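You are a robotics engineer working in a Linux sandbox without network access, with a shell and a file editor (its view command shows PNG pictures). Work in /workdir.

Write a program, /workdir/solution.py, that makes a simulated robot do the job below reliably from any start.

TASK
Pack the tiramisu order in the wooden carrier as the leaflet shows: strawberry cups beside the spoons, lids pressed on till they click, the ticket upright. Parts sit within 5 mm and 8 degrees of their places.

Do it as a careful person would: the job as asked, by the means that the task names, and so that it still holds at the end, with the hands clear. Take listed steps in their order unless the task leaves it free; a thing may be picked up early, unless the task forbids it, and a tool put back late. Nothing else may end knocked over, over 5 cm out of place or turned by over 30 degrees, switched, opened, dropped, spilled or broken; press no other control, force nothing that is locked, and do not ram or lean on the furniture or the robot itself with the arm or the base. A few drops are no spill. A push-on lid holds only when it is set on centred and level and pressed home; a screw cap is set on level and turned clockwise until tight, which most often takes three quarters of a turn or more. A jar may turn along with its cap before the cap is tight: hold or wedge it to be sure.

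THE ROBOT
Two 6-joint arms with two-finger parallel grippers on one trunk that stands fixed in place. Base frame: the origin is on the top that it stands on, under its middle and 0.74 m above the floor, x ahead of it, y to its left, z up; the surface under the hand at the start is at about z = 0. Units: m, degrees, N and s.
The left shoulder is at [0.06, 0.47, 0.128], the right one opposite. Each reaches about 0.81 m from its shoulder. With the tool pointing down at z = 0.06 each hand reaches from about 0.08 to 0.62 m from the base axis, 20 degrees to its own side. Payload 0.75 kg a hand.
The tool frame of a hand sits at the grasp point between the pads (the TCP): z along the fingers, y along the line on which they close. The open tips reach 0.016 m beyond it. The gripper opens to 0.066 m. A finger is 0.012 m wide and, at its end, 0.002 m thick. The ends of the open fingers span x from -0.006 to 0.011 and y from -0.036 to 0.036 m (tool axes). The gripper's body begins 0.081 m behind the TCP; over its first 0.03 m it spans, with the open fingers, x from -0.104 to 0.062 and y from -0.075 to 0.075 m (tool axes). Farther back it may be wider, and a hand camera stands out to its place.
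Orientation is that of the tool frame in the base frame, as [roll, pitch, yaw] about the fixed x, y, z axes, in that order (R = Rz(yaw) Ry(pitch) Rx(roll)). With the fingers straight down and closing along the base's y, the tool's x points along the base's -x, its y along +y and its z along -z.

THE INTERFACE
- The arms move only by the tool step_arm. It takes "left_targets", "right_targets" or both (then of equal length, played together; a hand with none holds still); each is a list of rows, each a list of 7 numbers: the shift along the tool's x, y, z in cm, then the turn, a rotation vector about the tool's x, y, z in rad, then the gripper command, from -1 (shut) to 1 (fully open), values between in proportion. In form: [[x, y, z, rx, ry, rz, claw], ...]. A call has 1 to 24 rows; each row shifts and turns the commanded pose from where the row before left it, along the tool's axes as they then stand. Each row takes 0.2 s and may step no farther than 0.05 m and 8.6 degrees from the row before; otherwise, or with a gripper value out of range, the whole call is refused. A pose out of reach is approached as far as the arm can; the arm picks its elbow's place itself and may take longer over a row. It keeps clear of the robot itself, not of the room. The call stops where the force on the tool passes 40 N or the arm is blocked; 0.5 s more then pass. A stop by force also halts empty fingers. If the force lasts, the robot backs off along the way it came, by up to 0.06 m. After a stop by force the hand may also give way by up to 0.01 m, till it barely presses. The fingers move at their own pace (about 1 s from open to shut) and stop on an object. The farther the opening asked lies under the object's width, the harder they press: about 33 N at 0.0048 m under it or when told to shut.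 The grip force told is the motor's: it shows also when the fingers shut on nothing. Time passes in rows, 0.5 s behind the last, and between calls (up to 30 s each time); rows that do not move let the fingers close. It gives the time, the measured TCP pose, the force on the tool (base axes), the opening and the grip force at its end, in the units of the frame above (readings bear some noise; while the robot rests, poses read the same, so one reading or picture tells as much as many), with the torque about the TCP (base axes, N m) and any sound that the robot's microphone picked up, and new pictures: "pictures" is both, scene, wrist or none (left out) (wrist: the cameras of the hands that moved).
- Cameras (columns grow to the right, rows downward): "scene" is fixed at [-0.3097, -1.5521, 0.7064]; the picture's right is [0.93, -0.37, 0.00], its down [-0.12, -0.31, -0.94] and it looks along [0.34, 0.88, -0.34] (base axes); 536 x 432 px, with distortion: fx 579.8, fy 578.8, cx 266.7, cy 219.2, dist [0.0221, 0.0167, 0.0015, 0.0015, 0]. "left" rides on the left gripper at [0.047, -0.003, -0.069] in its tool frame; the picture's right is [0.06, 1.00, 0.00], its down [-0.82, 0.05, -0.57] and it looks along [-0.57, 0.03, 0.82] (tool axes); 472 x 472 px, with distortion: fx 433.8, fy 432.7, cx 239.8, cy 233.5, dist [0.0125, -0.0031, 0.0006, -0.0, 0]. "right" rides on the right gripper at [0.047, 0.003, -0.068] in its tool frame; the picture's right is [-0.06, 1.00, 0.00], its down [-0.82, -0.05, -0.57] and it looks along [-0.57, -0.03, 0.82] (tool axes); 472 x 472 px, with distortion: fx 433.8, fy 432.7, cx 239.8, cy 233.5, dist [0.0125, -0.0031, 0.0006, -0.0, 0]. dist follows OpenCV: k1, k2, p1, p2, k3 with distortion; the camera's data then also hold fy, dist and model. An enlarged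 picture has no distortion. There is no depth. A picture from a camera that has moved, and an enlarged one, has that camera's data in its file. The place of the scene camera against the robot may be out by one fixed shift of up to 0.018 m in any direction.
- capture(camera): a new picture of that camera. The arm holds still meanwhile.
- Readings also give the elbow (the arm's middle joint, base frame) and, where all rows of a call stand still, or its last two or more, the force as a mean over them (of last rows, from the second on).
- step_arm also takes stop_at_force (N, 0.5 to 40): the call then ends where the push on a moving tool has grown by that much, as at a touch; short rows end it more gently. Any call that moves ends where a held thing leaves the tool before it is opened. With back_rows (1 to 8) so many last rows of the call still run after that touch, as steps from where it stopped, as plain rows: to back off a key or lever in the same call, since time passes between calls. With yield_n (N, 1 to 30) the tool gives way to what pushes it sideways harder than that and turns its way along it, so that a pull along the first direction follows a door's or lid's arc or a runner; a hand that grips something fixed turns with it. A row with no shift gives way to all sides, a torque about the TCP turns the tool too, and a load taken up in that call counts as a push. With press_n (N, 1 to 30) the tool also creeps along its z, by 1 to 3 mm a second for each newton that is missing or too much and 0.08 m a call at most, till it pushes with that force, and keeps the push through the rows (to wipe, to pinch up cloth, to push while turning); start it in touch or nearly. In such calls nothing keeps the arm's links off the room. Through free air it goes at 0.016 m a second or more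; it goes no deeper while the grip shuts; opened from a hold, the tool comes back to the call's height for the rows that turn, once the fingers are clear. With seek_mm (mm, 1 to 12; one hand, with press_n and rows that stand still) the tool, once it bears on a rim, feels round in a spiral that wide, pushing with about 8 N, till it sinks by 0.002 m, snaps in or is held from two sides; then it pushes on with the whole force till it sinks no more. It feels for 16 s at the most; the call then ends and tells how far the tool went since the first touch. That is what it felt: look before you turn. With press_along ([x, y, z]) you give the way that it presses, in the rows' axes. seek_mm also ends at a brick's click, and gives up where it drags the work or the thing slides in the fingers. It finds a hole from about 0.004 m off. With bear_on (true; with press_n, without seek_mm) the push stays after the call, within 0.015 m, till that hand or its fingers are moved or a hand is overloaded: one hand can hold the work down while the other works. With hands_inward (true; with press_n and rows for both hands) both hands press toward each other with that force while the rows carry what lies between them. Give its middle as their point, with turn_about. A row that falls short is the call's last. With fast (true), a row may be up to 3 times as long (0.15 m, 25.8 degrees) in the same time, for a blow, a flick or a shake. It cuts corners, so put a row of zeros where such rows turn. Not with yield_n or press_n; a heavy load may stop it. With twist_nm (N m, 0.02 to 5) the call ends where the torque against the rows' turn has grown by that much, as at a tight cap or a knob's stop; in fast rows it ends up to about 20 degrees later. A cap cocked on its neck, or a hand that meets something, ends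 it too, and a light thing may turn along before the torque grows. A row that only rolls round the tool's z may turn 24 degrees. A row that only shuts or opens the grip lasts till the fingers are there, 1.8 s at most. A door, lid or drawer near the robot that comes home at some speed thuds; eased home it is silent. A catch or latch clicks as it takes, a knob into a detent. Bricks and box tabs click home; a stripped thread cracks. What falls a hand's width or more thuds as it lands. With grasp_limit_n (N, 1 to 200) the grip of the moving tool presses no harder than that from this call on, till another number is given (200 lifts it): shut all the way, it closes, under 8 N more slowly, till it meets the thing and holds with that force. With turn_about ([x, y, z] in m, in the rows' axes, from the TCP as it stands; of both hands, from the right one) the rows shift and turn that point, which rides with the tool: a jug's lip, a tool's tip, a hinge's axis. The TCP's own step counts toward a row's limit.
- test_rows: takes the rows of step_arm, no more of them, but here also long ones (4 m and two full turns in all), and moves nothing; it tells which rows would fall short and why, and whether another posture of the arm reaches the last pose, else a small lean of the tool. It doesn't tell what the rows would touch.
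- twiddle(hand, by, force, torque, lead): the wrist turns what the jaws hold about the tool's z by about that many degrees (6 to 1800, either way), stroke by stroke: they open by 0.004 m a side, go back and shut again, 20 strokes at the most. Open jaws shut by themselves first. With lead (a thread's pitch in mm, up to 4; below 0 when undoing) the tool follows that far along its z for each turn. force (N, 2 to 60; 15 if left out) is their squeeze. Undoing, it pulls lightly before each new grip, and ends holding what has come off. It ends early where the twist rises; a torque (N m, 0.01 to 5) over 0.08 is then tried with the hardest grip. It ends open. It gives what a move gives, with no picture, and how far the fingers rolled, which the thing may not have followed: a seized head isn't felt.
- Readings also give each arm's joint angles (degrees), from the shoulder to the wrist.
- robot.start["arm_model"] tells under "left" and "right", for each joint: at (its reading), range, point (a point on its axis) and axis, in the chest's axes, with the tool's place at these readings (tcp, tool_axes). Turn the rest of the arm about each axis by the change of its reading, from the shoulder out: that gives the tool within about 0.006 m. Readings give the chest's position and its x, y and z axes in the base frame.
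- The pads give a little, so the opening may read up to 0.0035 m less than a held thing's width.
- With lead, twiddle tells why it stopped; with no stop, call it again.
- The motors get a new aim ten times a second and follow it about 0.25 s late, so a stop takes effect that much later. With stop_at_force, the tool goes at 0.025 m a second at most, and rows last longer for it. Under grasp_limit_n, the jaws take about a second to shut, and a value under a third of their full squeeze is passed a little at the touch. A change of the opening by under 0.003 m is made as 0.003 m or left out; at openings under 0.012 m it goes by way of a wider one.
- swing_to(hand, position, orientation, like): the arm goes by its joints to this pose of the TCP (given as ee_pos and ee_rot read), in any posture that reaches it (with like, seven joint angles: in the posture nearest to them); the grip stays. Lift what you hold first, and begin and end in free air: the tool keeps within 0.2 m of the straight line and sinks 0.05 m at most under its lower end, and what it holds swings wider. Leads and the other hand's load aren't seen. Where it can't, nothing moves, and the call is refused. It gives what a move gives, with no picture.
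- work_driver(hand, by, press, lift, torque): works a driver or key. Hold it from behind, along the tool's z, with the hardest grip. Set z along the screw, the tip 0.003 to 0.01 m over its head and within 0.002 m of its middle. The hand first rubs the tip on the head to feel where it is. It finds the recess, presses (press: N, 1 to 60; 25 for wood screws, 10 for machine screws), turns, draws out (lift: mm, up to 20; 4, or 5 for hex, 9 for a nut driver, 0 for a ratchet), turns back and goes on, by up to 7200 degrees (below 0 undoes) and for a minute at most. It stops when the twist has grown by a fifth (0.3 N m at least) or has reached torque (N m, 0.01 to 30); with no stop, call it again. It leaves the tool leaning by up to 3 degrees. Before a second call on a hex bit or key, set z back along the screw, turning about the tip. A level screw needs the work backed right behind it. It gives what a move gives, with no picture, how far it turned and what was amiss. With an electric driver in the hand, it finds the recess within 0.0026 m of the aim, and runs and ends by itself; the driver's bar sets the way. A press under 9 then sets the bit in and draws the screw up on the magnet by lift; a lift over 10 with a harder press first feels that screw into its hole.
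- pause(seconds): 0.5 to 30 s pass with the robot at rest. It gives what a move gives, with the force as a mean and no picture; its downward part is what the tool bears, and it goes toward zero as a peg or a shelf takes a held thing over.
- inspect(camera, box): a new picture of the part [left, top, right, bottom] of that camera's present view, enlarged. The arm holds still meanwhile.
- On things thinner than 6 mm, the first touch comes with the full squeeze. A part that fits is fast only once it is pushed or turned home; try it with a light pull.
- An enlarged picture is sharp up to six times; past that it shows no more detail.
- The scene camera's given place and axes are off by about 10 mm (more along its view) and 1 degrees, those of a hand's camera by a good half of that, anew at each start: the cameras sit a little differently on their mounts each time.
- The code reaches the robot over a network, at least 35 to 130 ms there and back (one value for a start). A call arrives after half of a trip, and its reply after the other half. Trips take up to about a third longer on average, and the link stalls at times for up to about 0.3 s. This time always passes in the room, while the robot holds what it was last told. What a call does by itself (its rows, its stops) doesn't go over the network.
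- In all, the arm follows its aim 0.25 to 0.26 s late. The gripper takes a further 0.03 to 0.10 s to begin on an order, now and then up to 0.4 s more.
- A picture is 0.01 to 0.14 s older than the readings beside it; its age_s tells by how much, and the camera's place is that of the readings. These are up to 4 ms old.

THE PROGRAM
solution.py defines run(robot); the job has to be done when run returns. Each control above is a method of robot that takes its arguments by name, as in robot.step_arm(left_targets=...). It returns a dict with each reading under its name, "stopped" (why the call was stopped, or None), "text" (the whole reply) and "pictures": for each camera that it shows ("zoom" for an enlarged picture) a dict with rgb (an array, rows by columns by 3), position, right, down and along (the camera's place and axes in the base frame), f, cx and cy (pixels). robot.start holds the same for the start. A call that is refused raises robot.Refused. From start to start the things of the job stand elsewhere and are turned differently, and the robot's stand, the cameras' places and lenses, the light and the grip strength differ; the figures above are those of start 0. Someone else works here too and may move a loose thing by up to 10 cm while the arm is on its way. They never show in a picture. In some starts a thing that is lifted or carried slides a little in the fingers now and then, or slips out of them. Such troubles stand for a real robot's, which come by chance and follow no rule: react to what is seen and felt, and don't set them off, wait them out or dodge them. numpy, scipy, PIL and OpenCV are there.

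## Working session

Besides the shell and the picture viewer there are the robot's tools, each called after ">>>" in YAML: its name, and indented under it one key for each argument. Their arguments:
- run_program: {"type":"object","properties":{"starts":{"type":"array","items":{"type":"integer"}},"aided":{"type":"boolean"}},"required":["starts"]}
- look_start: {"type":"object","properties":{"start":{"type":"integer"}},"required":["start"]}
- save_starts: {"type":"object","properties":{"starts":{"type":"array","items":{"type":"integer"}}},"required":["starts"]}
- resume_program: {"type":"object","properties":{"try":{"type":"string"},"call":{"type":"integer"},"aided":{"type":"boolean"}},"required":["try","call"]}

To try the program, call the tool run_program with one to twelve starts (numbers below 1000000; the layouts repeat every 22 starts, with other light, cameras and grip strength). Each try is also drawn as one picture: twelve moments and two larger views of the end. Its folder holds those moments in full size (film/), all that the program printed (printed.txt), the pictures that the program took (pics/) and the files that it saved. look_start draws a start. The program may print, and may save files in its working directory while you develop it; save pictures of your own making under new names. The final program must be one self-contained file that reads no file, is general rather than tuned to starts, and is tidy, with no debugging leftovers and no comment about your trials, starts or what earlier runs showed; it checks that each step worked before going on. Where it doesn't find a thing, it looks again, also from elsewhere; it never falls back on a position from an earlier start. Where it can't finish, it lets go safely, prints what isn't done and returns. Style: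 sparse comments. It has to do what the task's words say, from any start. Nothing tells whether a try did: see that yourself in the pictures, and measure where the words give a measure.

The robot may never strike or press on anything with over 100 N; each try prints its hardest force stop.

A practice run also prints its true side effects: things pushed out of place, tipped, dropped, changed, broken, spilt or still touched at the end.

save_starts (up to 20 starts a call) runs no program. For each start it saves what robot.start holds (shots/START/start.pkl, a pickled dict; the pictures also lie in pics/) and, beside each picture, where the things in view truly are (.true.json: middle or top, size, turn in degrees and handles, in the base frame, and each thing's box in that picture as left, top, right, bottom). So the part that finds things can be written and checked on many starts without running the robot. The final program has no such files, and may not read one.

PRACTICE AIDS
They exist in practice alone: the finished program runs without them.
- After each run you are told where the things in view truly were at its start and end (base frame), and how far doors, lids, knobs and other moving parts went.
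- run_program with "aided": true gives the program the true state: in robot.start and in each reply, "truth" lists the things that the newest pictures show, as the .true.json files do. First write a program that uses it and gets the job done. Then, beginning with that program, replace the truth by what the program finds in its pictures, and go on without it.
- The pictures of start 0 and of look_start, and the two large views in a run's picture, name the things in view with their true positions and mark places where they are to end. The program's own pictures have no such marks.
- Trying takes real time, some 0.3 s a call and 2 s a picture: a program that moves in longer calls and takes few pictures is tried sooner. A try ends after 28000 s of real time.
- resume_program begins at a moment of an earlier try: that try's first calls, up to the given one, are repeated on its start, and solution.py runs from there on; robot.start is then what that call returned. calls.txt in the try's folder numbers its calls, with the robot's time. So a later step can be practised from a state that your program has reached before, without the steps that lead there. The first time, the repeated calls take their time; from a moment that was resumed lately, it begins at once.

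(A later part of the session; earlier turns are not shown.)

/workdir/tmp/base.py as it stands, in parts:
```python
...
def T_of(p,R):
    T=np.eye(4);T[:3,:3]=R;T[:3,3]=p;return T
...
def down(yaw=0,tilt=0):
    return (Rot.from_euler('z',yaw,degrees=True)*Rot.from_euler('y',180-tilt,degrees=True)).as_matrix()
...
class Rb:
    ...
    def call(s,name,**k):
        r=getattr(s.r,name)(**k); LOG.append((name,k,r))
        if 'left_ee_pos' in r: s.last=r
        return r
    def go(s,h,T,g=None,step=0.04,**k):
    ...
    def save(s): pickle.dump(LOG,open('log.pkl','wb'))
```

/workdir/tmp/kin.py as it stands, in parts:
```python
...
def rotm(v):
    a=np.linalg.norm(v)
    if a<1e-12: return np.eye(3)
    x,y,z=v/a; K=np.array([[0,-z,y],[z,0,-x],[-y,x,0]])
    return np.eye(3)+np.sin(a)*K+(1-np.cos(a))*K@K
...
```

View /workdir/tmp/m.png

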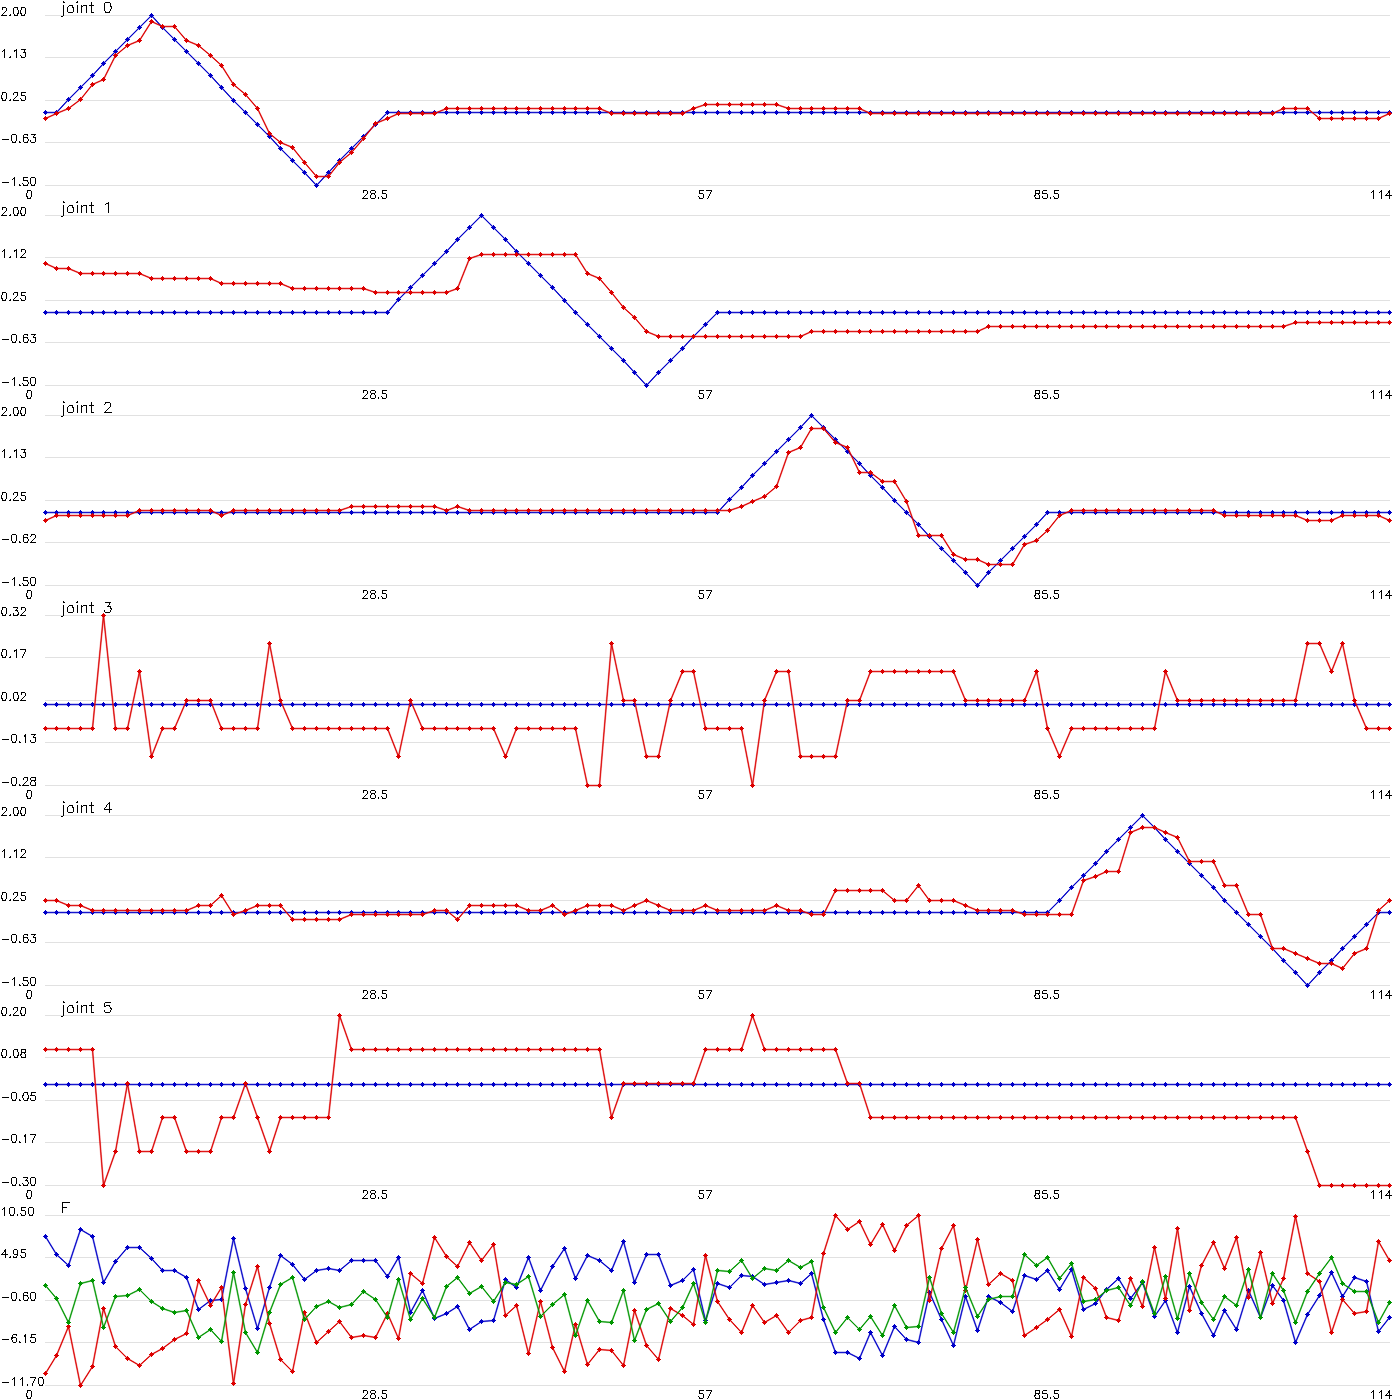

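```bash
cd /workdir; cat tmp/base.py tmp/kin.py > solution.py; cat >> solution.py <<'E'
def run(robot):
    b=Rb(robot)
    def shot(h,p,yaw,tilt,zoom=True):
        r=b.go(h,T_of(p,down(yaw,tilt)))
        b.call('pause',seconds=1)
        b.call('capture',camera=h)
        if zoom:
            for x in (0,236):
                for y in (0,236):
                    b.call('inspect',camera=h,box=[x,y,x+236,y+236])
    try:
        b.go('right',T_of([0.25,-0.35,0.3],down(0,-20)))
        shot('left',[0.31,0.12,0.22],-57,-10)
        shot('left',[0.27,0.07,0.20],0,0)
        shot('left',[0.36,0.12,0.18],-90,0)
        shot('left',[0.32,0.0,0.13],-80,10)
        shot('left',[0.38,0.08,0.13],-30,0)
        shot('left',[0.30,0.10,0.16],-170,0)
        shot('left',[0.25,0.31,0.20],0,-20)
        shot('left',[0.25,0.38,0.15],-70,0)
        shot('left',[0.22,0.53,0.13],0,0)
        shot('left',[0.24,0.56,0.10],-60,10)
        shot('left',[0.46,0.40,0.14],0,0)
        shot('left',[0.46,0.28,0.14],0,0)
        shot('left',[0.48,0.49,0.14],-70,20)
        shot('left',[0.47,0.45,0.12],-45,40)
        shot('right',[0.3,-0.23,0.15],30,0)
        shot('right',[0.30,-0.25,0.09],45,35)
        shot('right',[0.41,-0.44,0.06],10,20)
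        shot('right',[0.36,-0.44,0.05],10,45)
        b.go('right',T_of([0.25,-0.35,0.25],down(0,0)))
        for g in (1,0.5,0,-0.5,-0.8,-1):
            for h in ('left','right'):
                b.go(h,T_of([0.3,0.05 if h=='left' else -0.3,0.25],down(0,0)),g=g); b.call('pause',seconds=1); b.call('capture',camera=h)
    finally: b.save()
E
```

```text
(no output)
```

>>> run_program:
  starts: [0]
  aided: true

```text
start 0: the program ran to its end; ended at 115 s after 164 calls; force stops 0; side effects: none; picture: runs/007_start0/film.png
truly, at the start (base frame, m): wooden dessert carrier middle [0.331, 0.049, 0.02], turned -90.0 degrees; ice pack middle [0.249, 0.537, 0.012], turned -105.0 degrees; card pot holder middle [0.279, 0.31, 0.029], turned 170.0 degrees; coffee tiramisu cup middle [0.163, -0.015, 0.03], turned 14.0 degrees; strawberry tiramisu cup middle [0.238, -0.121, 0.03], turned 66.0 degrees; coffee tiramisu cup middle [0.345, -0.115, 0.03], turned -39.0 degrees; strawberry tiramisu cup middle [0.335, -0.212, 0.03], turned -148.0 degrees; wooden dessert spoon middle [0.502, 0.465, 0.053], turned -90.0 degrees; wooden dessert spoon middle [0.502, 0.425, 0.053], turned -90.0 degrees; wooden dessert spoon middle [0.497, 0.385, 0.053], turned -90.0 degrees; wooden dessert spoon middle [0.502, 0.345, 0.053], turned -90.0 degrees; order ticket middle [0.501, 0.265, 0.049], turned -90.0 degrees; domed lid middle [0.193, -0.303, 0.008], turned 133.0 degrees; domed lid middle [0.433, -0.426, 0.008], turned -30.0 degrees; domed lid middle [0.444, -0.147, 0.008], turned -82.0 degrees; domed lid middle [0.469, -0.259, 0.008], turned -108.0 degrees
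truly, at the end (base frame, m): wooden dessert carrier middle [0.331, 0.049, 0.02], turned -90.0 degrees; ice pack middle [0.249, 0.537, 0.012], turned -105.0 degrees; card pot holder middle [0.279, 0.31, 0.029], turned 170.0 degrees; coffee tiramisu cup middle [0.163, -0.015, 0.03], turned 14.0 degrees; strawberry tiramisu cup middle [0.238, -0.121, 0.03], turned 66.0 degrees; coffee tiramisu cup middle [0.345, -0.115, 0.03], turned -39.0 degrees; strawberry tiramisu cup middle [0.335, -0.212, 0.03], turned -148.0 degrees; order ticket middle [0.501, 0.265, 0.049], turned -90.0 degrees; domed lid middle [0.193, -0.303, 0.008], turned 133.0 degrees; domed lid middle [0.433, -0.426, 0.008], turned -30.0 degrees; domed lid middle [0.444, -0.147, 0.008], turned -82.0 degrees; domed lid middle [0.469, -0.259, 0.008], turned -108.0 degrees; leaflet middle [0.62, -0.022, 0.133], turned -90.0 degrees
[-1.4 -0.  -0.2] F [-6.8, -6.2, -1.4] w 0.066 None
left t 52.0 cmd [0.46 0.4  0.14] err mm [-3.8  0.4  0.9] deg [-0.9 -0.1 -0.6] F [-13.0, 1.4, -4.4] w 0.066 None
left t 55.3 cmd [0.46 0.28 0.14] err mm [-4.1  2.5  0.6] deg [-0.7  0.  -0.5] F [-13.1, 6.9, -4.1] w 0.066 None
left t 59.9 cmd [0.48 0.49 0.14] err mm [-1.6 -3.8 -0.3] deg [-0.8  0.  -0. ] F [-12.3, -3.6, -3.6] w 0.066 None
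left t 63.6 cmd [0.47 0.45 0.12] err mm [ 1.9  0.7 -8.5] deg [-1.   1.1 -0.4] F [12.7, 6.0, -1.5] w 0.066 None
right t 67.2 cmd [ 0.3  -0.23  0.15] err mm [2.1 1.3 7.7] deg [ 0.3 -0.3 -0.7] F [1.3, 0.4, 4.4] w 0.066 None
right t 70.9 cmd [ 0.3  -0.25  0.09] err mm [ 1.9  0.8 -1.9] deg [-0.9  0.4 -0.1] F [7.2, 7.9, -2.2] w 0.066 None
right t 74.7 cmd [ 0.41 -0.44  0.06] err mm [-2.8  3.3  3.6] deg [ 0.7 -0.6  0.2] F [-10.1, -0.3, -1.5] w 0.066 None
right t 78.3 cmd [ 0.36 -0.44  0.05] err mm [11.2  2.8  1.6] deg [-0.6  6.1  0.4] F [10.5, 0.9, -1.2] w 0.066 None
right t 81.1 cmd [ 0.25 -0.35  0.25] err mm [ 120.6  -87.4 -197.4] deg [  4.  -38.9   9.5] F [10.3, 1.9, -0.4] w 0.066 None
left t 84.1 cmd [0.3  0.05 0.25] err mm [-0.9  4.9  6. ] deg [-0.3 -0.5 -0.3] F [-9.7, 17.6, -11.4] w 0.066 None
right t 87.1 cmd [ 0.3  -0.3   0.25] err mm [  97.3  -82.4 -161.7] deg [  3.9 -39.6   8.9] F [-8.7, -3.8, -1.5] w 0.066 None
left t 89.8 cmd [0.3  0.05 0.25] err mm [-1.5  3.4  6.9] deg [-0.3 -0.4 -0.3] F [-8.5, 18.7, -10.8] w 0.0499 None
right t 92.6 cmd [ 0.3  -0.3   0.25] err mm [  98.8  -81.1 -160.3] deg [  3.8 -39.7   9.3] F [-4.3, -2.3, 0.7] w 0.0499 None
left t 95.2 cmd [0.3  0.05 0.25] err mm [-1.6  3.   6.7] deg [-0.3 -0.4 -0.3] F [-4.2, 8.3, -3.7] w 0.033 None
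right t 97.9 cmd [ 0.3  -0.3   0.25] err mm [  98.6  -81.3 -160.5] deg [  3.4 -39.5   9.2] F [-5.3, -3.0, -0.7] w 0.033 None
left t 100.5 cmd [0.3  0.05 0.25] err mm [-1.7  2.9  6.2] deg [-0.2 -0.3 -0.4] F [-4.3, 8.0, -2.9] w 0.0169 None
right t 103.2 cmd [ 0.3  -0.3   0.25] err mm [  99.1  -81.1 -160.2] deg [  3.5 -39.6   9.3] F [-2.4, -1.2, 1.6] w 0.0161 None
left t 105.8 cmd [0.3  0.05 0.25] err mm [-1.3  2.5  6.6] deg [-0.1 -0.4 -0.3] F [3.7, -5.8, 7.4] w 0.006 None
right t 108.5 cmd [ 0.3  -0.3   0.25] err mm [  99.3  -81.  -160.1] deg [  3.4 -39.6   9.2] F [-2.8, -0.7, 1.1] w 0.006 None
left t 111.1 cmd [0.3  0.05 0.25] err mm [-1.1  1.7  2.5] deg [-0.  -0.3 -0.4] F [7.3, -12.4, 9.1] w 0.0 None
right t 113.7 cmd [ 0.3  -0.3   0.25] err mm [  99.6  -80.7 -160.2] deg [  3.4 -39.6   9.1] F [-0.5, -2.0, 0.8] w 0.0 None
```

```bash
cd /workdir; python3 - <<'E'
import pickle
L=pickle.load(open('runs/007_start0/log.pkl','rb'))
for n,k,r in L:
    if n=='step_arm' and 'right_targets' in k and 74<r['t']<88:
        print(r['t'],len(k['right_targets']),r['right_joint angles'],r['right_ee_pos'],[l for l in r['text'].split('\n') if not l.startswith(('left_','right_','chest','t:'))], [x for x in r if not x.startswith(('left_','right_','chest'))])
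import numpy as np, cv2
shots=[]
for i,(n,k,r) in enumerate(L):
    if n=='capture' and i+4<len(L) and L[i+1][0]=='inspect':
        z=[L[i+j][2]['pictures']['zoom']['rgb'] for j in (1,2,3,4)]
        big=np.hstack([np.vstack(z[:2]),np.vstack(z[2:])]); shots.append(big)
        cv2.imwrite(f'tmp/big{len(shots)-1}.png',big[...,::-1])
print(len(shots),big.shape)
cv2.imwrite('tmp/m.png',np.vstack([np.hstack(shots[0:2]),np.hstack(shots[2:4])])[...,::-1])
E
```

```text
74.7 6 [3.9, -3.8, 0.0, 130.9, 5.1, 32.6, -10.0] [0.4072, -0.4367, 0.0636] ["right joints allow a turn about the tool's z of: [180.0, -160.0]"] ['stopped', 'text', 't', "right joints allow a turn about the tool's z of", 'truth', 'pictures']
78.3 4 [2.7, -12.8, 0.0, 151.9, 65.6, 5.7, -71.2] [0.3712, -0.4372, 0.0516] ["right hand out of reach, approached as far as the arm can: row 4 (row 4: the arm can't take that pose from this posture; short by 0.011 m and 5.0 degrees)", "right joints allow a turn about the tool's z of: [260.0, -100.0]"] ['stopped', 'text', 't', 'right hand out of reach, approached as far as the arm can', "right joints allow a turn about the tool's z of", 'truth', 'pictures']
81.1 7 [2.7, -13.1, 0.0, 152.0, 66.0, 5.6, -71.3] [0.3706, -0.4374, 0.0526] ["right hand out of reach, approached as far as the arm can: row 1 (row 1: the arm can't take that pose from this posture; short by 0.033 m and 6.0 degrees)", "right joints allow a turn about the tool's z of: [250.0, -110.0]"] ['stopped', 'text', 't', 'right hand out of reach, approached as far as the arm can', "right joints allow a turn about the tool's z of", 'truth', 'pictures']
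87.1 2 [17.0, -13.0, 0.0, 142.7, -21.4, 11.6, 27.1] [0.3973, -0.3824, 0.0883] ["right joints allow a turn about the tool's z of: [150.0, -200.0]"] ['stopped', 'text', 't', "right joints allow a turn about the tool's z of", 'truth', 'pictures']
18 (944, 944, 3)
```

View /workdir/tmp/m.png

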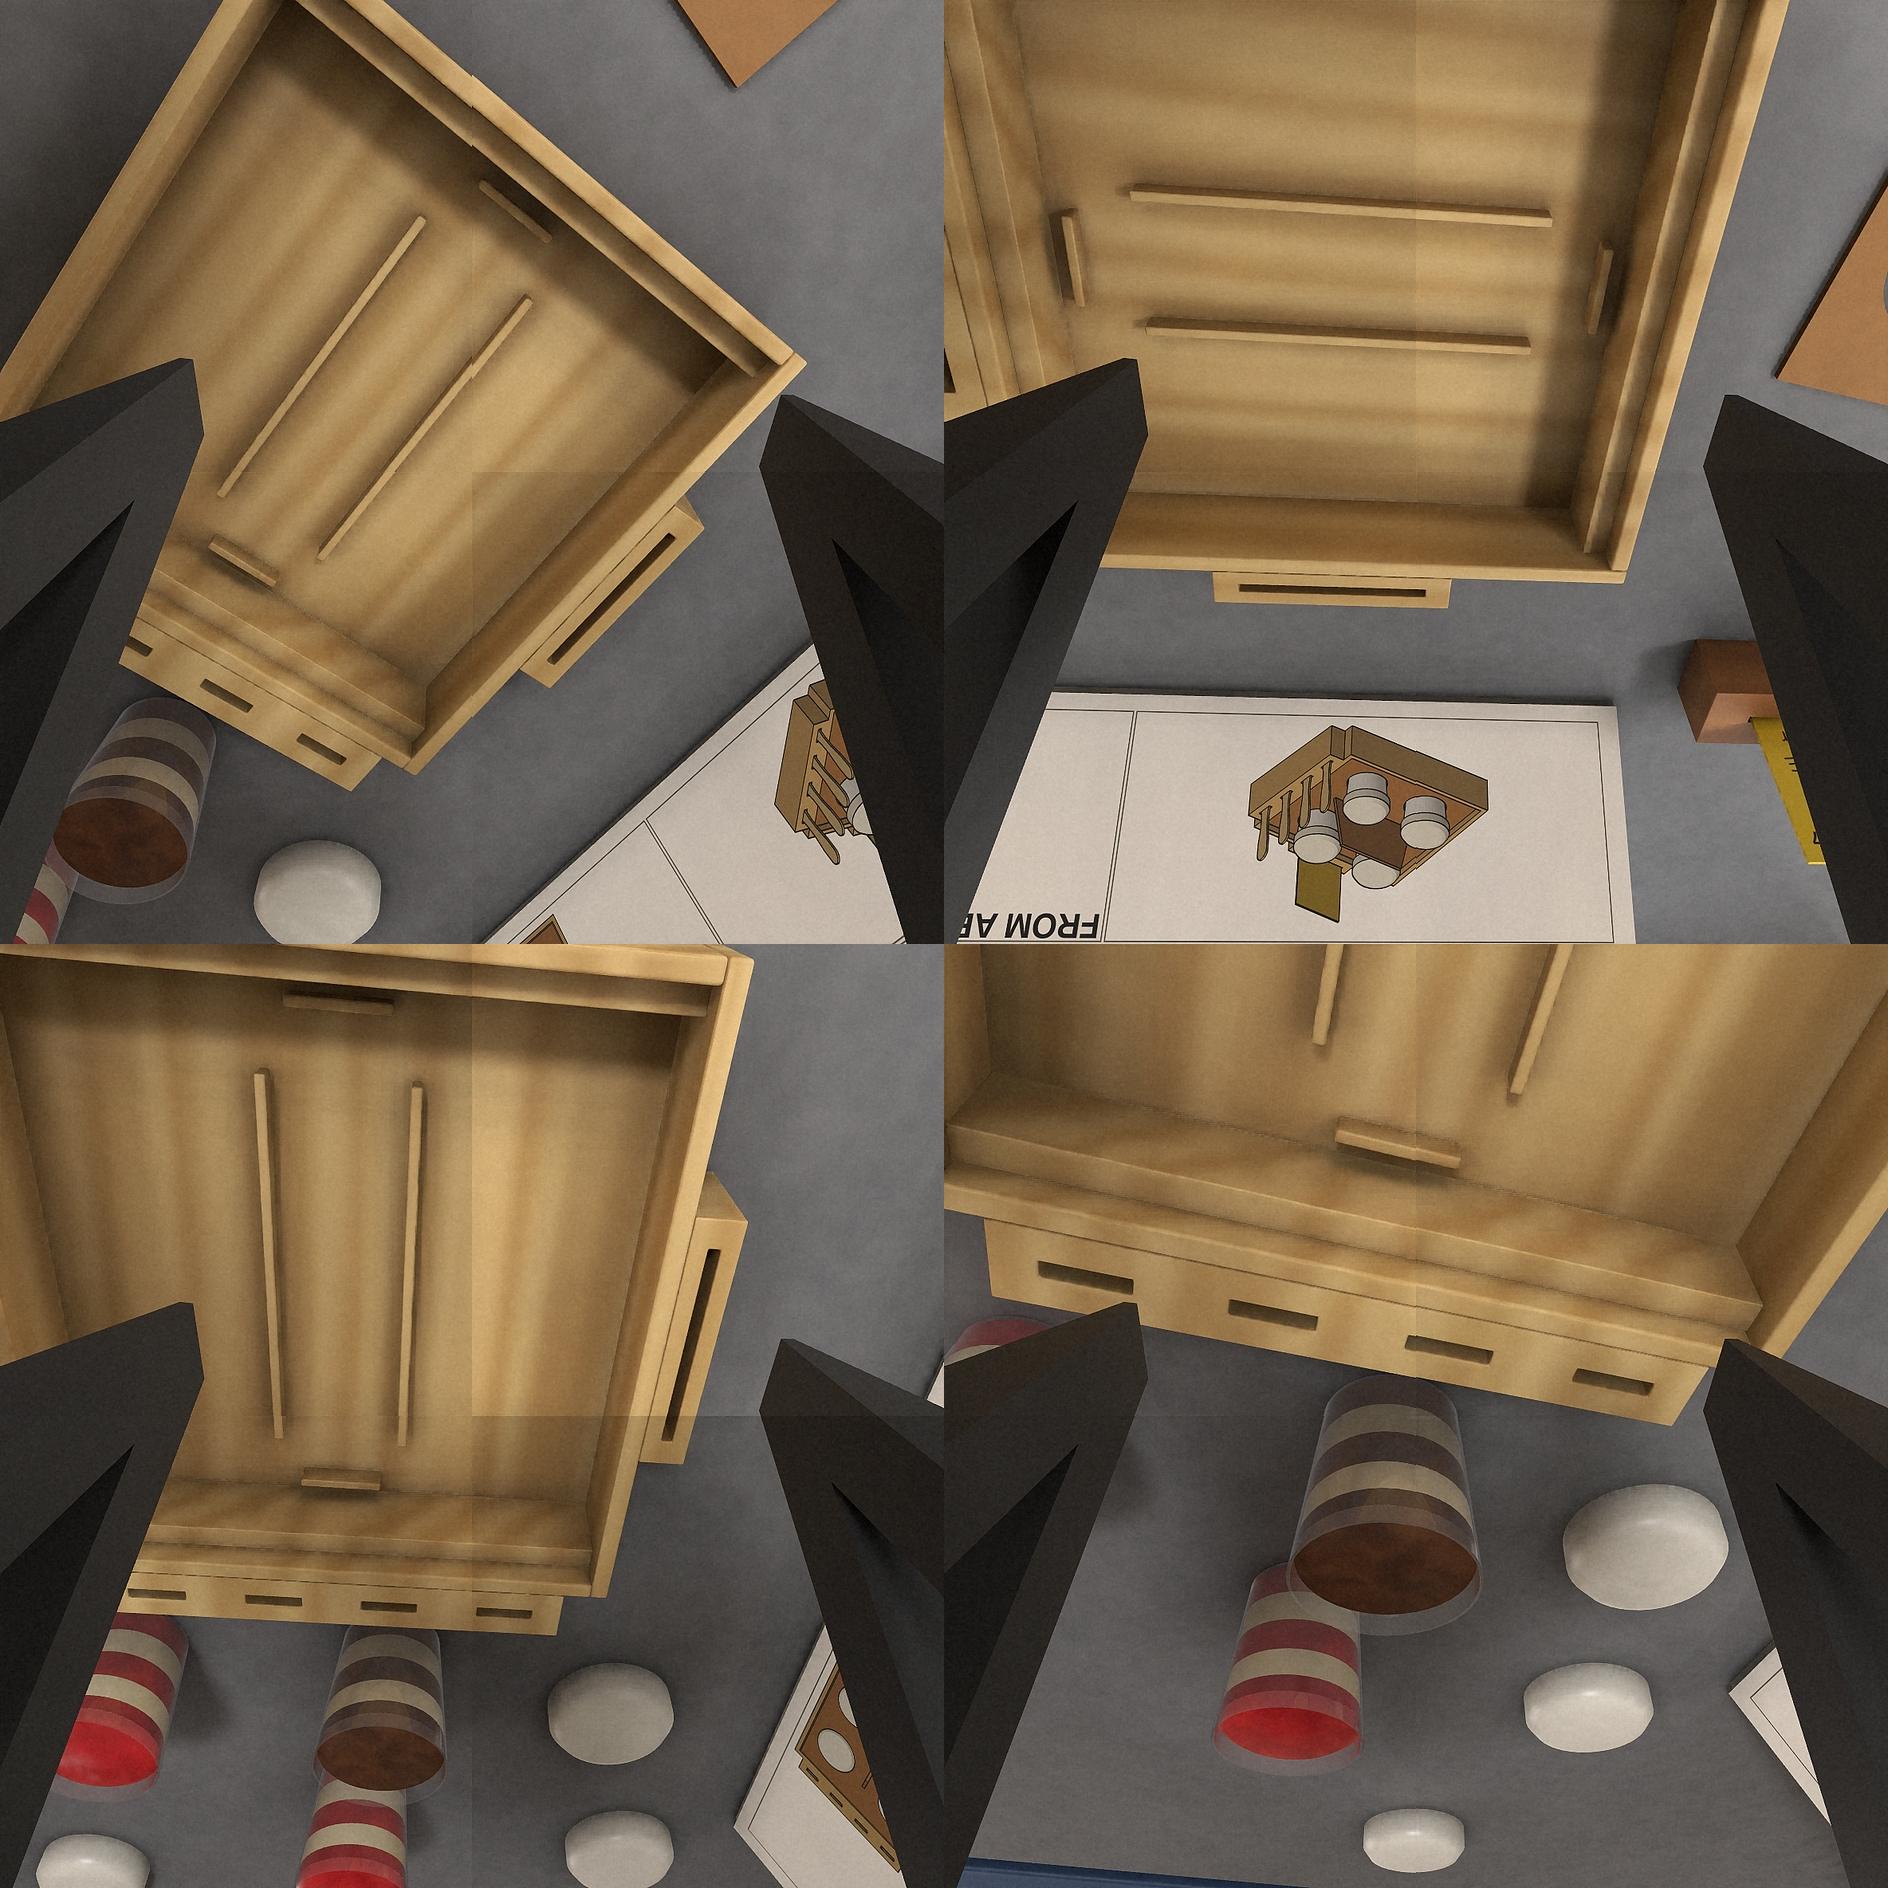

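```bash
cd /workdir; cat > tmp/geo1.py <<'E'
import sys; sys.path.insert(0,'tmp')
from kin import *; from base import *
from scipy.optimize import least_squares
L=pickle.load(open('runs/007_start0/log.pkl','rb'))
S=[]
for i,(n,k,r) in enumerate(L):
    if n=='capture' and i+4<len(L) and L[i+1][0]=='inspect':
        S.append((r['pictures'][k['camera']],[L[i+j][2]['pictures']['zoom'] for j in (1,2,3,4)]))
print([(z['f'],z['cx'],z['cy']) for z in S[0][1]])
def camT(p): return T_of(p['position'],Rot.from_matrix(np.array([p['right'],p['down'],p['along']]).T).as_matrix())
def ray(s,u,v):
    z=S[s][1][2*int(u>=472)+int(v>=472)]; u%=472; v%=472
    return np.array([(u-z['cx'])/z['f'],(v-z['cy'])/z['f']])
P0=dict(a=.1,b=.094,H=.04,w=.005,sx=.12,sy=.08,sH=.04,tx=.04,ty=.11,tH=.04,tsx=.032,ts0=.1,ts1=.104,s0=.108,s1=.113,sl=.01,p1=.02,p2=.06,rx=.055,ry=.021,rz=.01,ex=.078,ey=.013,ez=.012,fz=.004,lx=.087,lz=.03)
obs=[(0,'-a,b,H',805,361),(0,'a,b,H',416,775),(0,'-tx,ty,tH',703,529),(0,'tx,ty,tH',551,688),(0,'tx,b,tH',520,667),
(0,'-tsx,ts0,tH',668,532),(0,'-tsx,ts1,tH',677,538),(0,'tsx,ts1,tH',555,665),(0,'tsx,ts0,tH',547,659),(0,'sx,sy,sH',352,791),(0,'a,sy,sH',383,759),
(0,'s0,p2-sl,sH',304,732),(0,'s0,p2+sl,sH',348,754),(0,'s1,p2+sl,sH',342,764),(0,'s1,p2-sl,sH',297,742),(0,'s0,p1-sl,sH',207,679),(0,'s0,p1+sl,sH',253,701),(0,'s1,p1+sl,sH',246,712),(0,'s1,p1-sl,sH',200,689),
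(0,'-rx,-ry,rz',421,218),(0,'rx,-ry,rz',221,495),(0,'-rx,ry,rz',527,298),(0,'rx,ry,rz',321,558),(0,'ex,-ey,ez',210,545),(0,'ex,ey,ez',274,583),(0,'-ex,-ey,ez',481,182),(0,'-ex,ey,ez',550,238),(0,'-a+w,b-w,H',785,364),(0,'lx,b-w,fz',428,687),(0,'lx,b-w,lz',423,734),
(1,'-a,b,H',681,583),(1,'-tx,ty,tH',504,608),(1,'tx,ty,tH',272,602),(1,'tx,b,tH',269,572),(1,'-tx,b,tH',507,579),(1,'tsx,ts0,tH',294,584),(1,'tsx,ts1,tH',295,591),(1,'-tsx,ts0,tH',482,590),(1,'-tsx,ts1,tH',481,597),
(1,'rx,-ry,rz',187,194),(1,'-rx,-ry,rz',608,222),(1,'rx,ry,rz',202,330),(1,'-rx,ry,rz',587,350),(1,'ex,-ey,ez',124,216),(1,'ex,ey,ez',136,306),(1,'-ex,-ey,ez',663,250),(1,'-ex,ey,ez',650,333),(1,'-lx,b-w,fz',628,508),(1,'-lx,b-w,lz',643,551),
(2,'-a,b,H',754,15),(2,'a,b,H',607,654),(2,'-tx,ty,tH',747,277),(2,'tx,ty,tH',684,520),(2,'-tx,b,tH',697,274),(2,'tx,b,tH',640,518),(2,'sx,sy,sH',556,691),(2,'a,sy,sH',562,653),
(2,'-tsx,ts0,tH',708,305),(2,'-tsx,ts1,tH',720,306),(2,'tsx,ts0,tH',662,496),(2,'tsx,ts1,tH',673,497),(2,'-rx,-ry,rz',260,131),(2,'rx,-ry,rz',278,494),(2,'-rx,ry,rz',417,145),(2,'rx,ry,rz',402,501),
(2,'ex,-ey,ez',302,536),(2,'ex,ey,ez',380,541),(2,'-ex,-ey,ez',284,56),(2,'-ex,ey,ez',394,65),(2,'s0,p2-sl,sH',477,662),(2,'s1,p2+sl,sH',531,675),(2,'s0,-p1-sl,sH',245,651),(2,'s1,-p1+sl,sH',302,663),(2,'s1,-p2+sl,sH',186,656),(2,'-lx,b-w,lz',706,72),(2,'lx,b-w,fz',589,558),
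(3,'sx,sy,sH',728,481),(3,'a,sy,sH',764,423),(3,'sx,-sy,sH',48,352),(3,'a,-sy,sH',41,276),(3,'s0,-p2-sl,sH',94,317),(3,'s1,-p2-sl,sH',95,333),(3,'s0,-p2+sl,sH',190,336),(3,'s1,-p2+sl,sH',189,351),(3,'s0,-p1-sl,sH',286,354),(3,'s1,-p1+sl,sH',372,386),(3,'s0,p1-sl,sH',464,390),(3,'s1,p1+sl,sH',546,420),(3,'s0,p2-sl,sH',633,423),(3,'s1,p2+sl,sH',704,452),(3,'s0,p2+sl,sH',710,438),
(3,'rx,-ry,rz',376,101),(3,'rx,ry,rz',571,150),(3,'ex,-ey,ez',392,193),(3,'ex,ey,ez',516,219),(3,'lx,-b+w,lz',12,183),(3,'lx,b-w,lz',818,361),(3,'lx,b-w,fz',793,300),(3,'lx,-b+w,fz',48,128)]
names=list(P0); W=T_of([.331-.008,.049+.01,0],Rot.from_euler('z',-90,degrees=True).as_matrix())
T0=[np.linalg.inv(camT(S[s][0]))@W for s in range(4)]
def res(x):
    d=dict(zip(names,x)); e=[]
    Ts=[T0[s]@T_of(x[len(names)+6*s:][:3],rotm(x[len(names)+6*s+3:][:3])) for s in range(4)]
    for s,ex,u,v in obs:
        p=Ts[s]@np.r_[eval(ex,d),1]; e+=list((p[:2]/p[2]-ray(s,u-.5,v-.5))*867)
    return np.r_[e,1e4*(d['a']+d['sx']-.22),1e4*(d['b']+d['ty']-.204),1e5*(d['H']-.04)]
r=least_squares(res,np.r_[list(P0.values()),np.zeros(24)],loss='soft_l1')
print({n:round(float(v)*1000,2) for n,v in zip(names,r.x)}); print(np.sqrt(np.mean(r.fun**2)),r.fun[-3:])
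print((r.x[len(names):].reshape(4,6)*[1000,1000,1000,57,57,57]).round(1))
E
python3 tmp/geo1.py; python3 - <<'E'
import cv2,numpy as np
s=[cv2.imread(f'/workdir/tmp/big{i}.png') for i in (6,8,12,13)]
cv2.imwrite('/workdir/tmp/m.png',np.vstack([np.hstack(s[0:2]),np.hstack(s[2:4])]))
E
```

```text
[(867.5, 477.2, 466.9), (868.9, 478.0, -5.0), (867.5, 8.3, 466.9), (868.9, 7.9, -5.0)]
{'a': 100.14, 'b': 95.05, 'H': 40.0, 'w': 5.56, 'sx': 119.84, 'sy': 80.11, 'sH': 40.65, 'tx': 39.66, 'ty': 108.97, 'tH': 40.66, 'tsx': 31.38, 'ts0': 100.44, 'ts1': 103.94, 's0': 107.64, 's1': 111.97, 'sl': 9.78, 'p1': 20.09, 'p2': 60.24, 'rx': 59.7, 'ry': 20.94, 'rz': 13.18, 'ex': 78.65, 'ey': 13.81, 'ez': 12.93, 'fz': 5.44, 'lx': 86.7, 'lz': 30.67}
1.2779056457072508 [-1.38497019e-01  1.49572747e-01 -2.08166817e-12]
[[14.9  0.1 -3.5 -0.2 -1.6 -1.2]
 [ 6.5  4.3 -2.7 -0.5 -1.3 -1.2]
 [14.5 -2.  -1.4 -0.1 -1.7 -1.3]
 [13.6  3.1 -0.6  0.1 -0.4 -0.9]]
```

View /workdir/tmp/m.png

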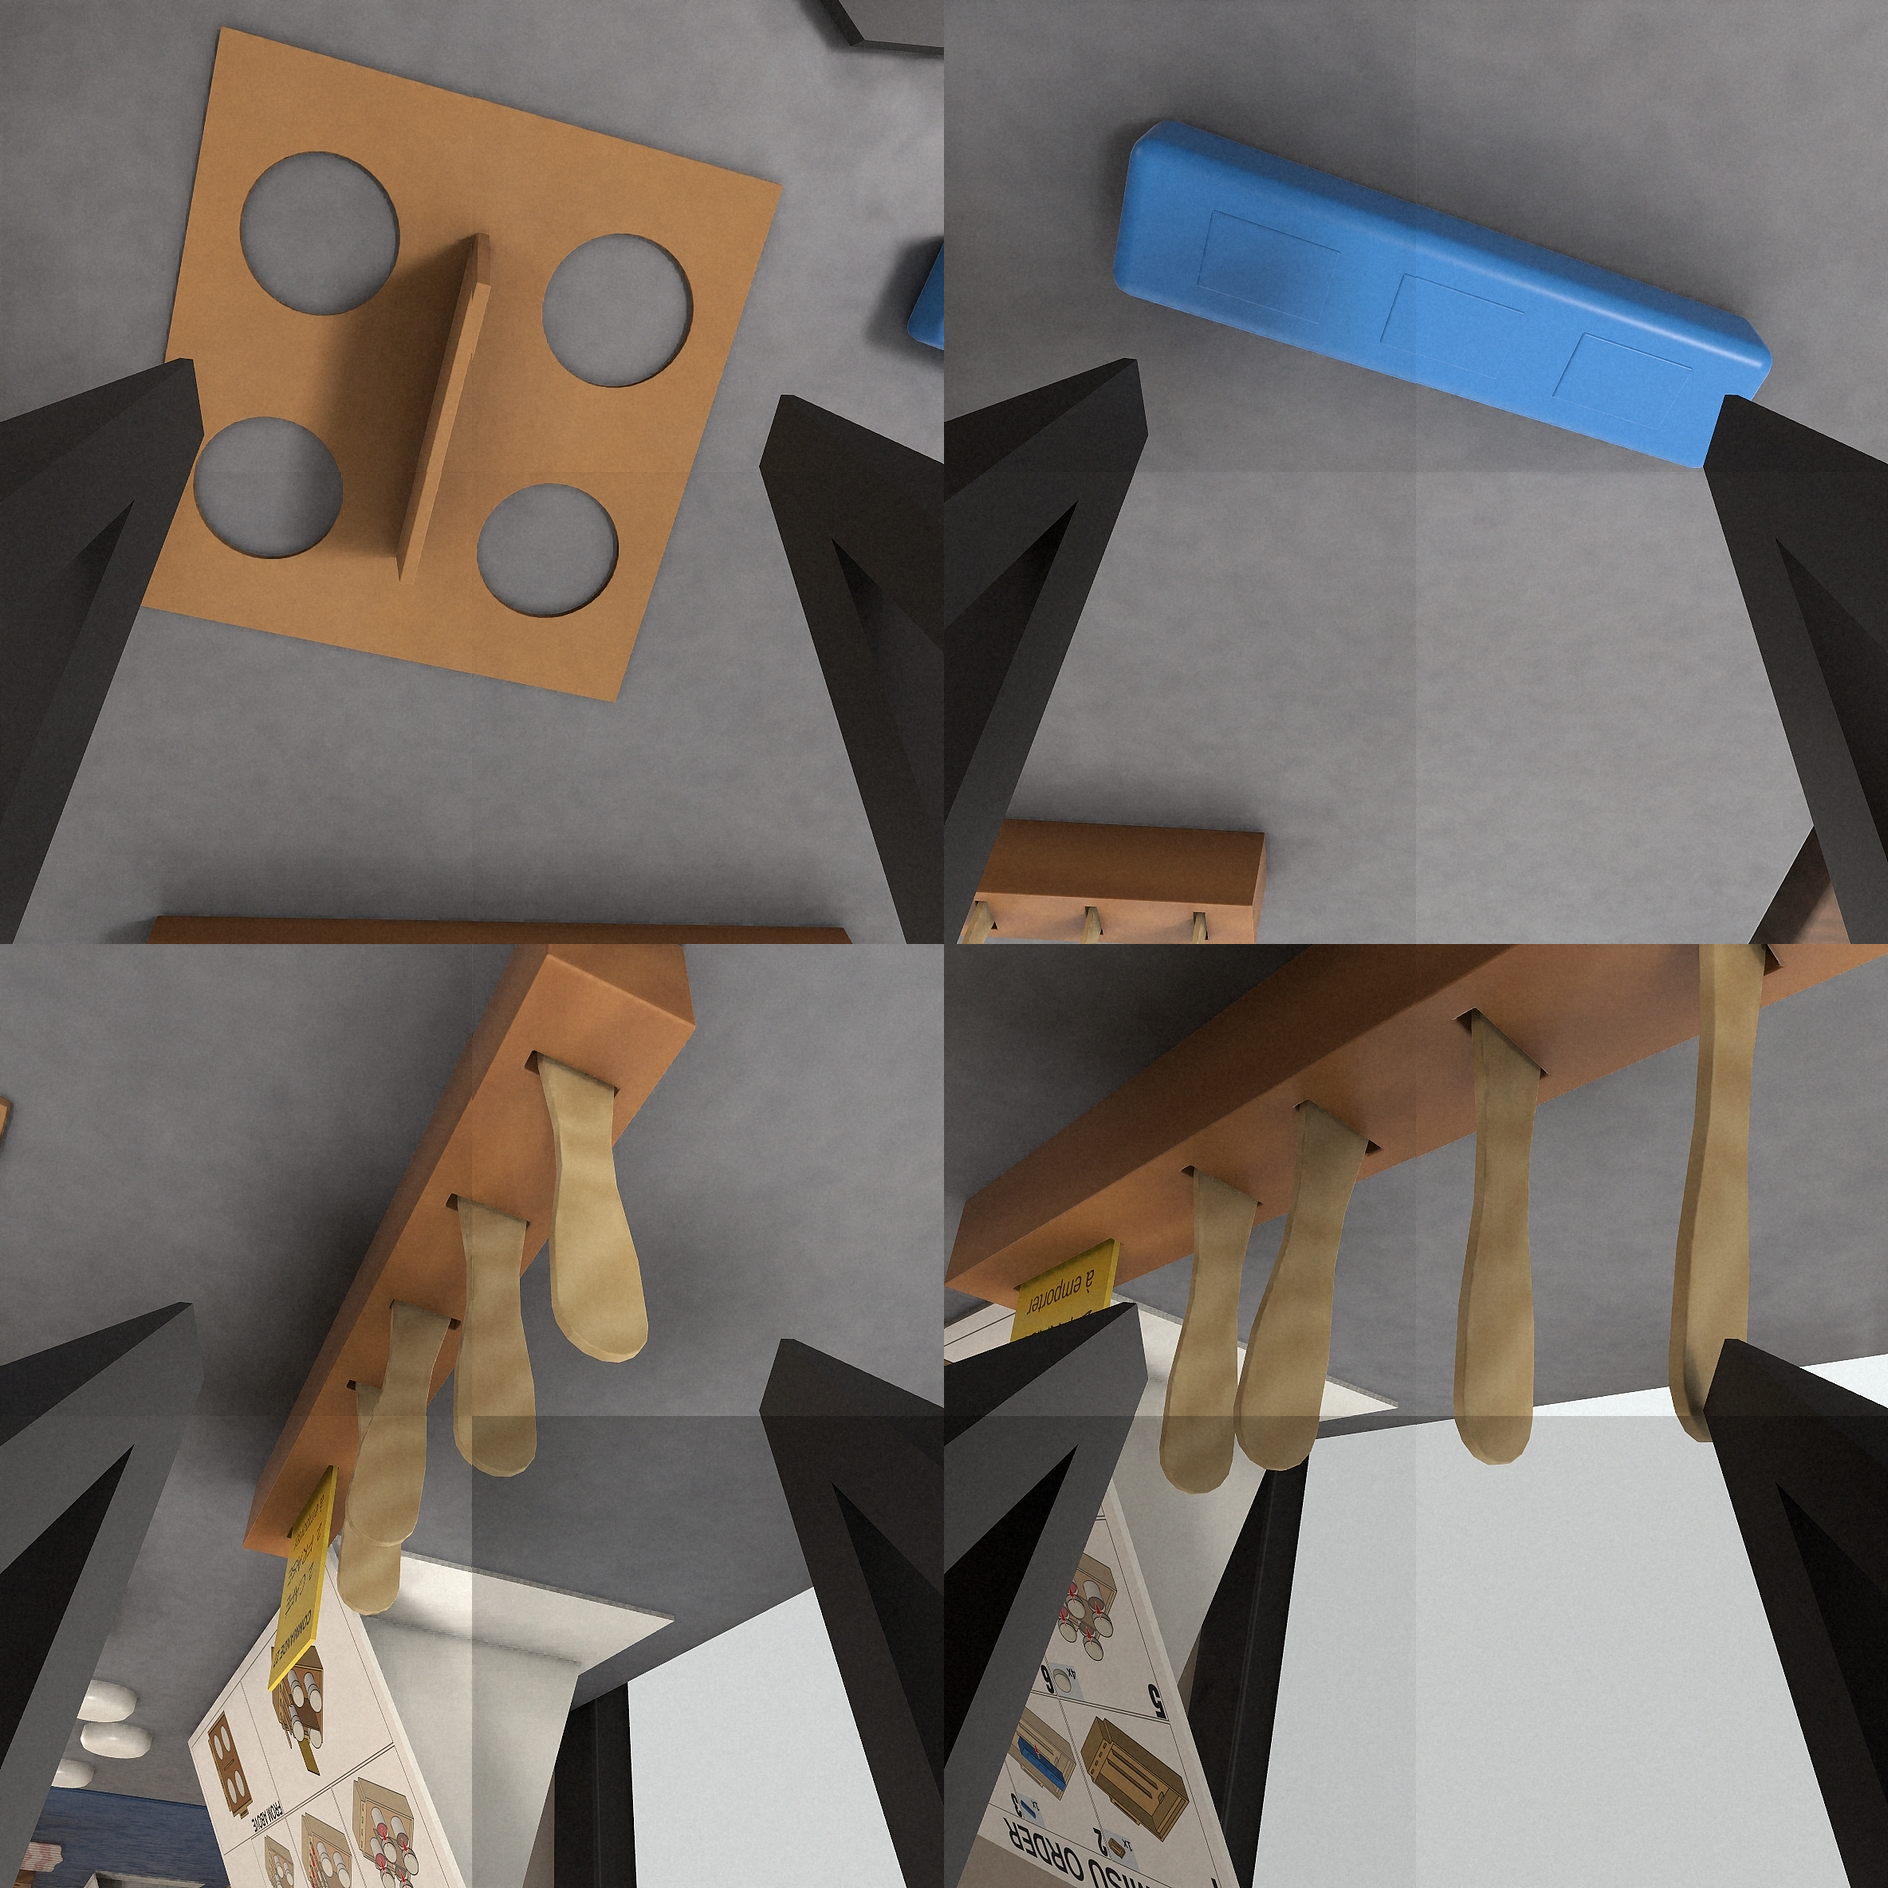

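```bash
cd /workdir; cat tmp/base.py tmp/kin.py > solution.py; cat >> solution.py <<'E'
def run(robot):
    b=Rb(robot)
    rng=np.random.default_rng(0)
    def shot(h,p,yaw,tilt,n=0):
        r=b.go(h,T_of(p,down(yaw,tilt)))
        for i in range(n): b.call('pause',seconds=0.5)
        b.call('pause',seconds=0.5)
        b.call('capture',camera=h)
    def zoom(p,half):
        c=robot.start['pictures']['scene']; d=np.array(p)-c['position']
        u=c['cx']+c['f']*d@c['right']/(d@c['along']); v=c['cy']+c['f']*d@c['down']/(d@c['along']); s=c['f']*half/(d@c['along'])
        b.call('inspect',camera='scene',box=[int(max(0,u-s)),int(max(0,v-s)),int(min(535,u+s)),int(min(431,v+s))])
    try:
        b.go('left',T_of([0.3,0.3,0.25],down(0,0)))
        c=robot.start['pictures']['scene']['position']; p=[0.36,-0.33,0.12]
        az=np.degrees(np.arctan2(p[1]-c[1],p[0]-c[0]))
        for yaw,g in((az-90,1),(az,1),(az,-1),(az-90,-1),(az-45,1)):
            b.go('right',T_of(p,down(yaw,0)),g=g); b.call('pause',seconds=1); zoom(np.array(p)+[0,0,0.08],0.14); zoom(np.array(p)+[0,0,0.03],0.06)
        b.go('right',T_of([0.25,-0.3,0.25],down(0,0)),g=1)
        for h,sy in(('left',1),('right',-1)):
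            for i in range(24):
                yaw=-sy*55+rng.uniform(-60,60); tilt=rng.uniform(-12,25); z=rng.uniform(0.13,0.24)
                R=down(yaw,tilt); look=R@np.array([-.35,0,.94]); p=np.array([0.36,0.07,0.03])-look*(z-0.03)/-look[2]*0.8+np.r_[rng.uniform(-.03,.03,2),0]; p[2]=z
                w=p-R[:,2]*0.2-[0.06,0.47*sy,0.128]
                if np.linalg.norm(w)>0.585: p[:2]-=w[:2]/np.linalg.norm(w[:2])*(np.linalg.norm(w)-0.585)*1.1
                shot(h,p,yaw,tilt,12 if i%8==1 else 0)
            b.go(h,T_of([0.3,0.3*sy,0.25],down(0,0)))
    finally: b.save()
E
```

```text
(no output)
```

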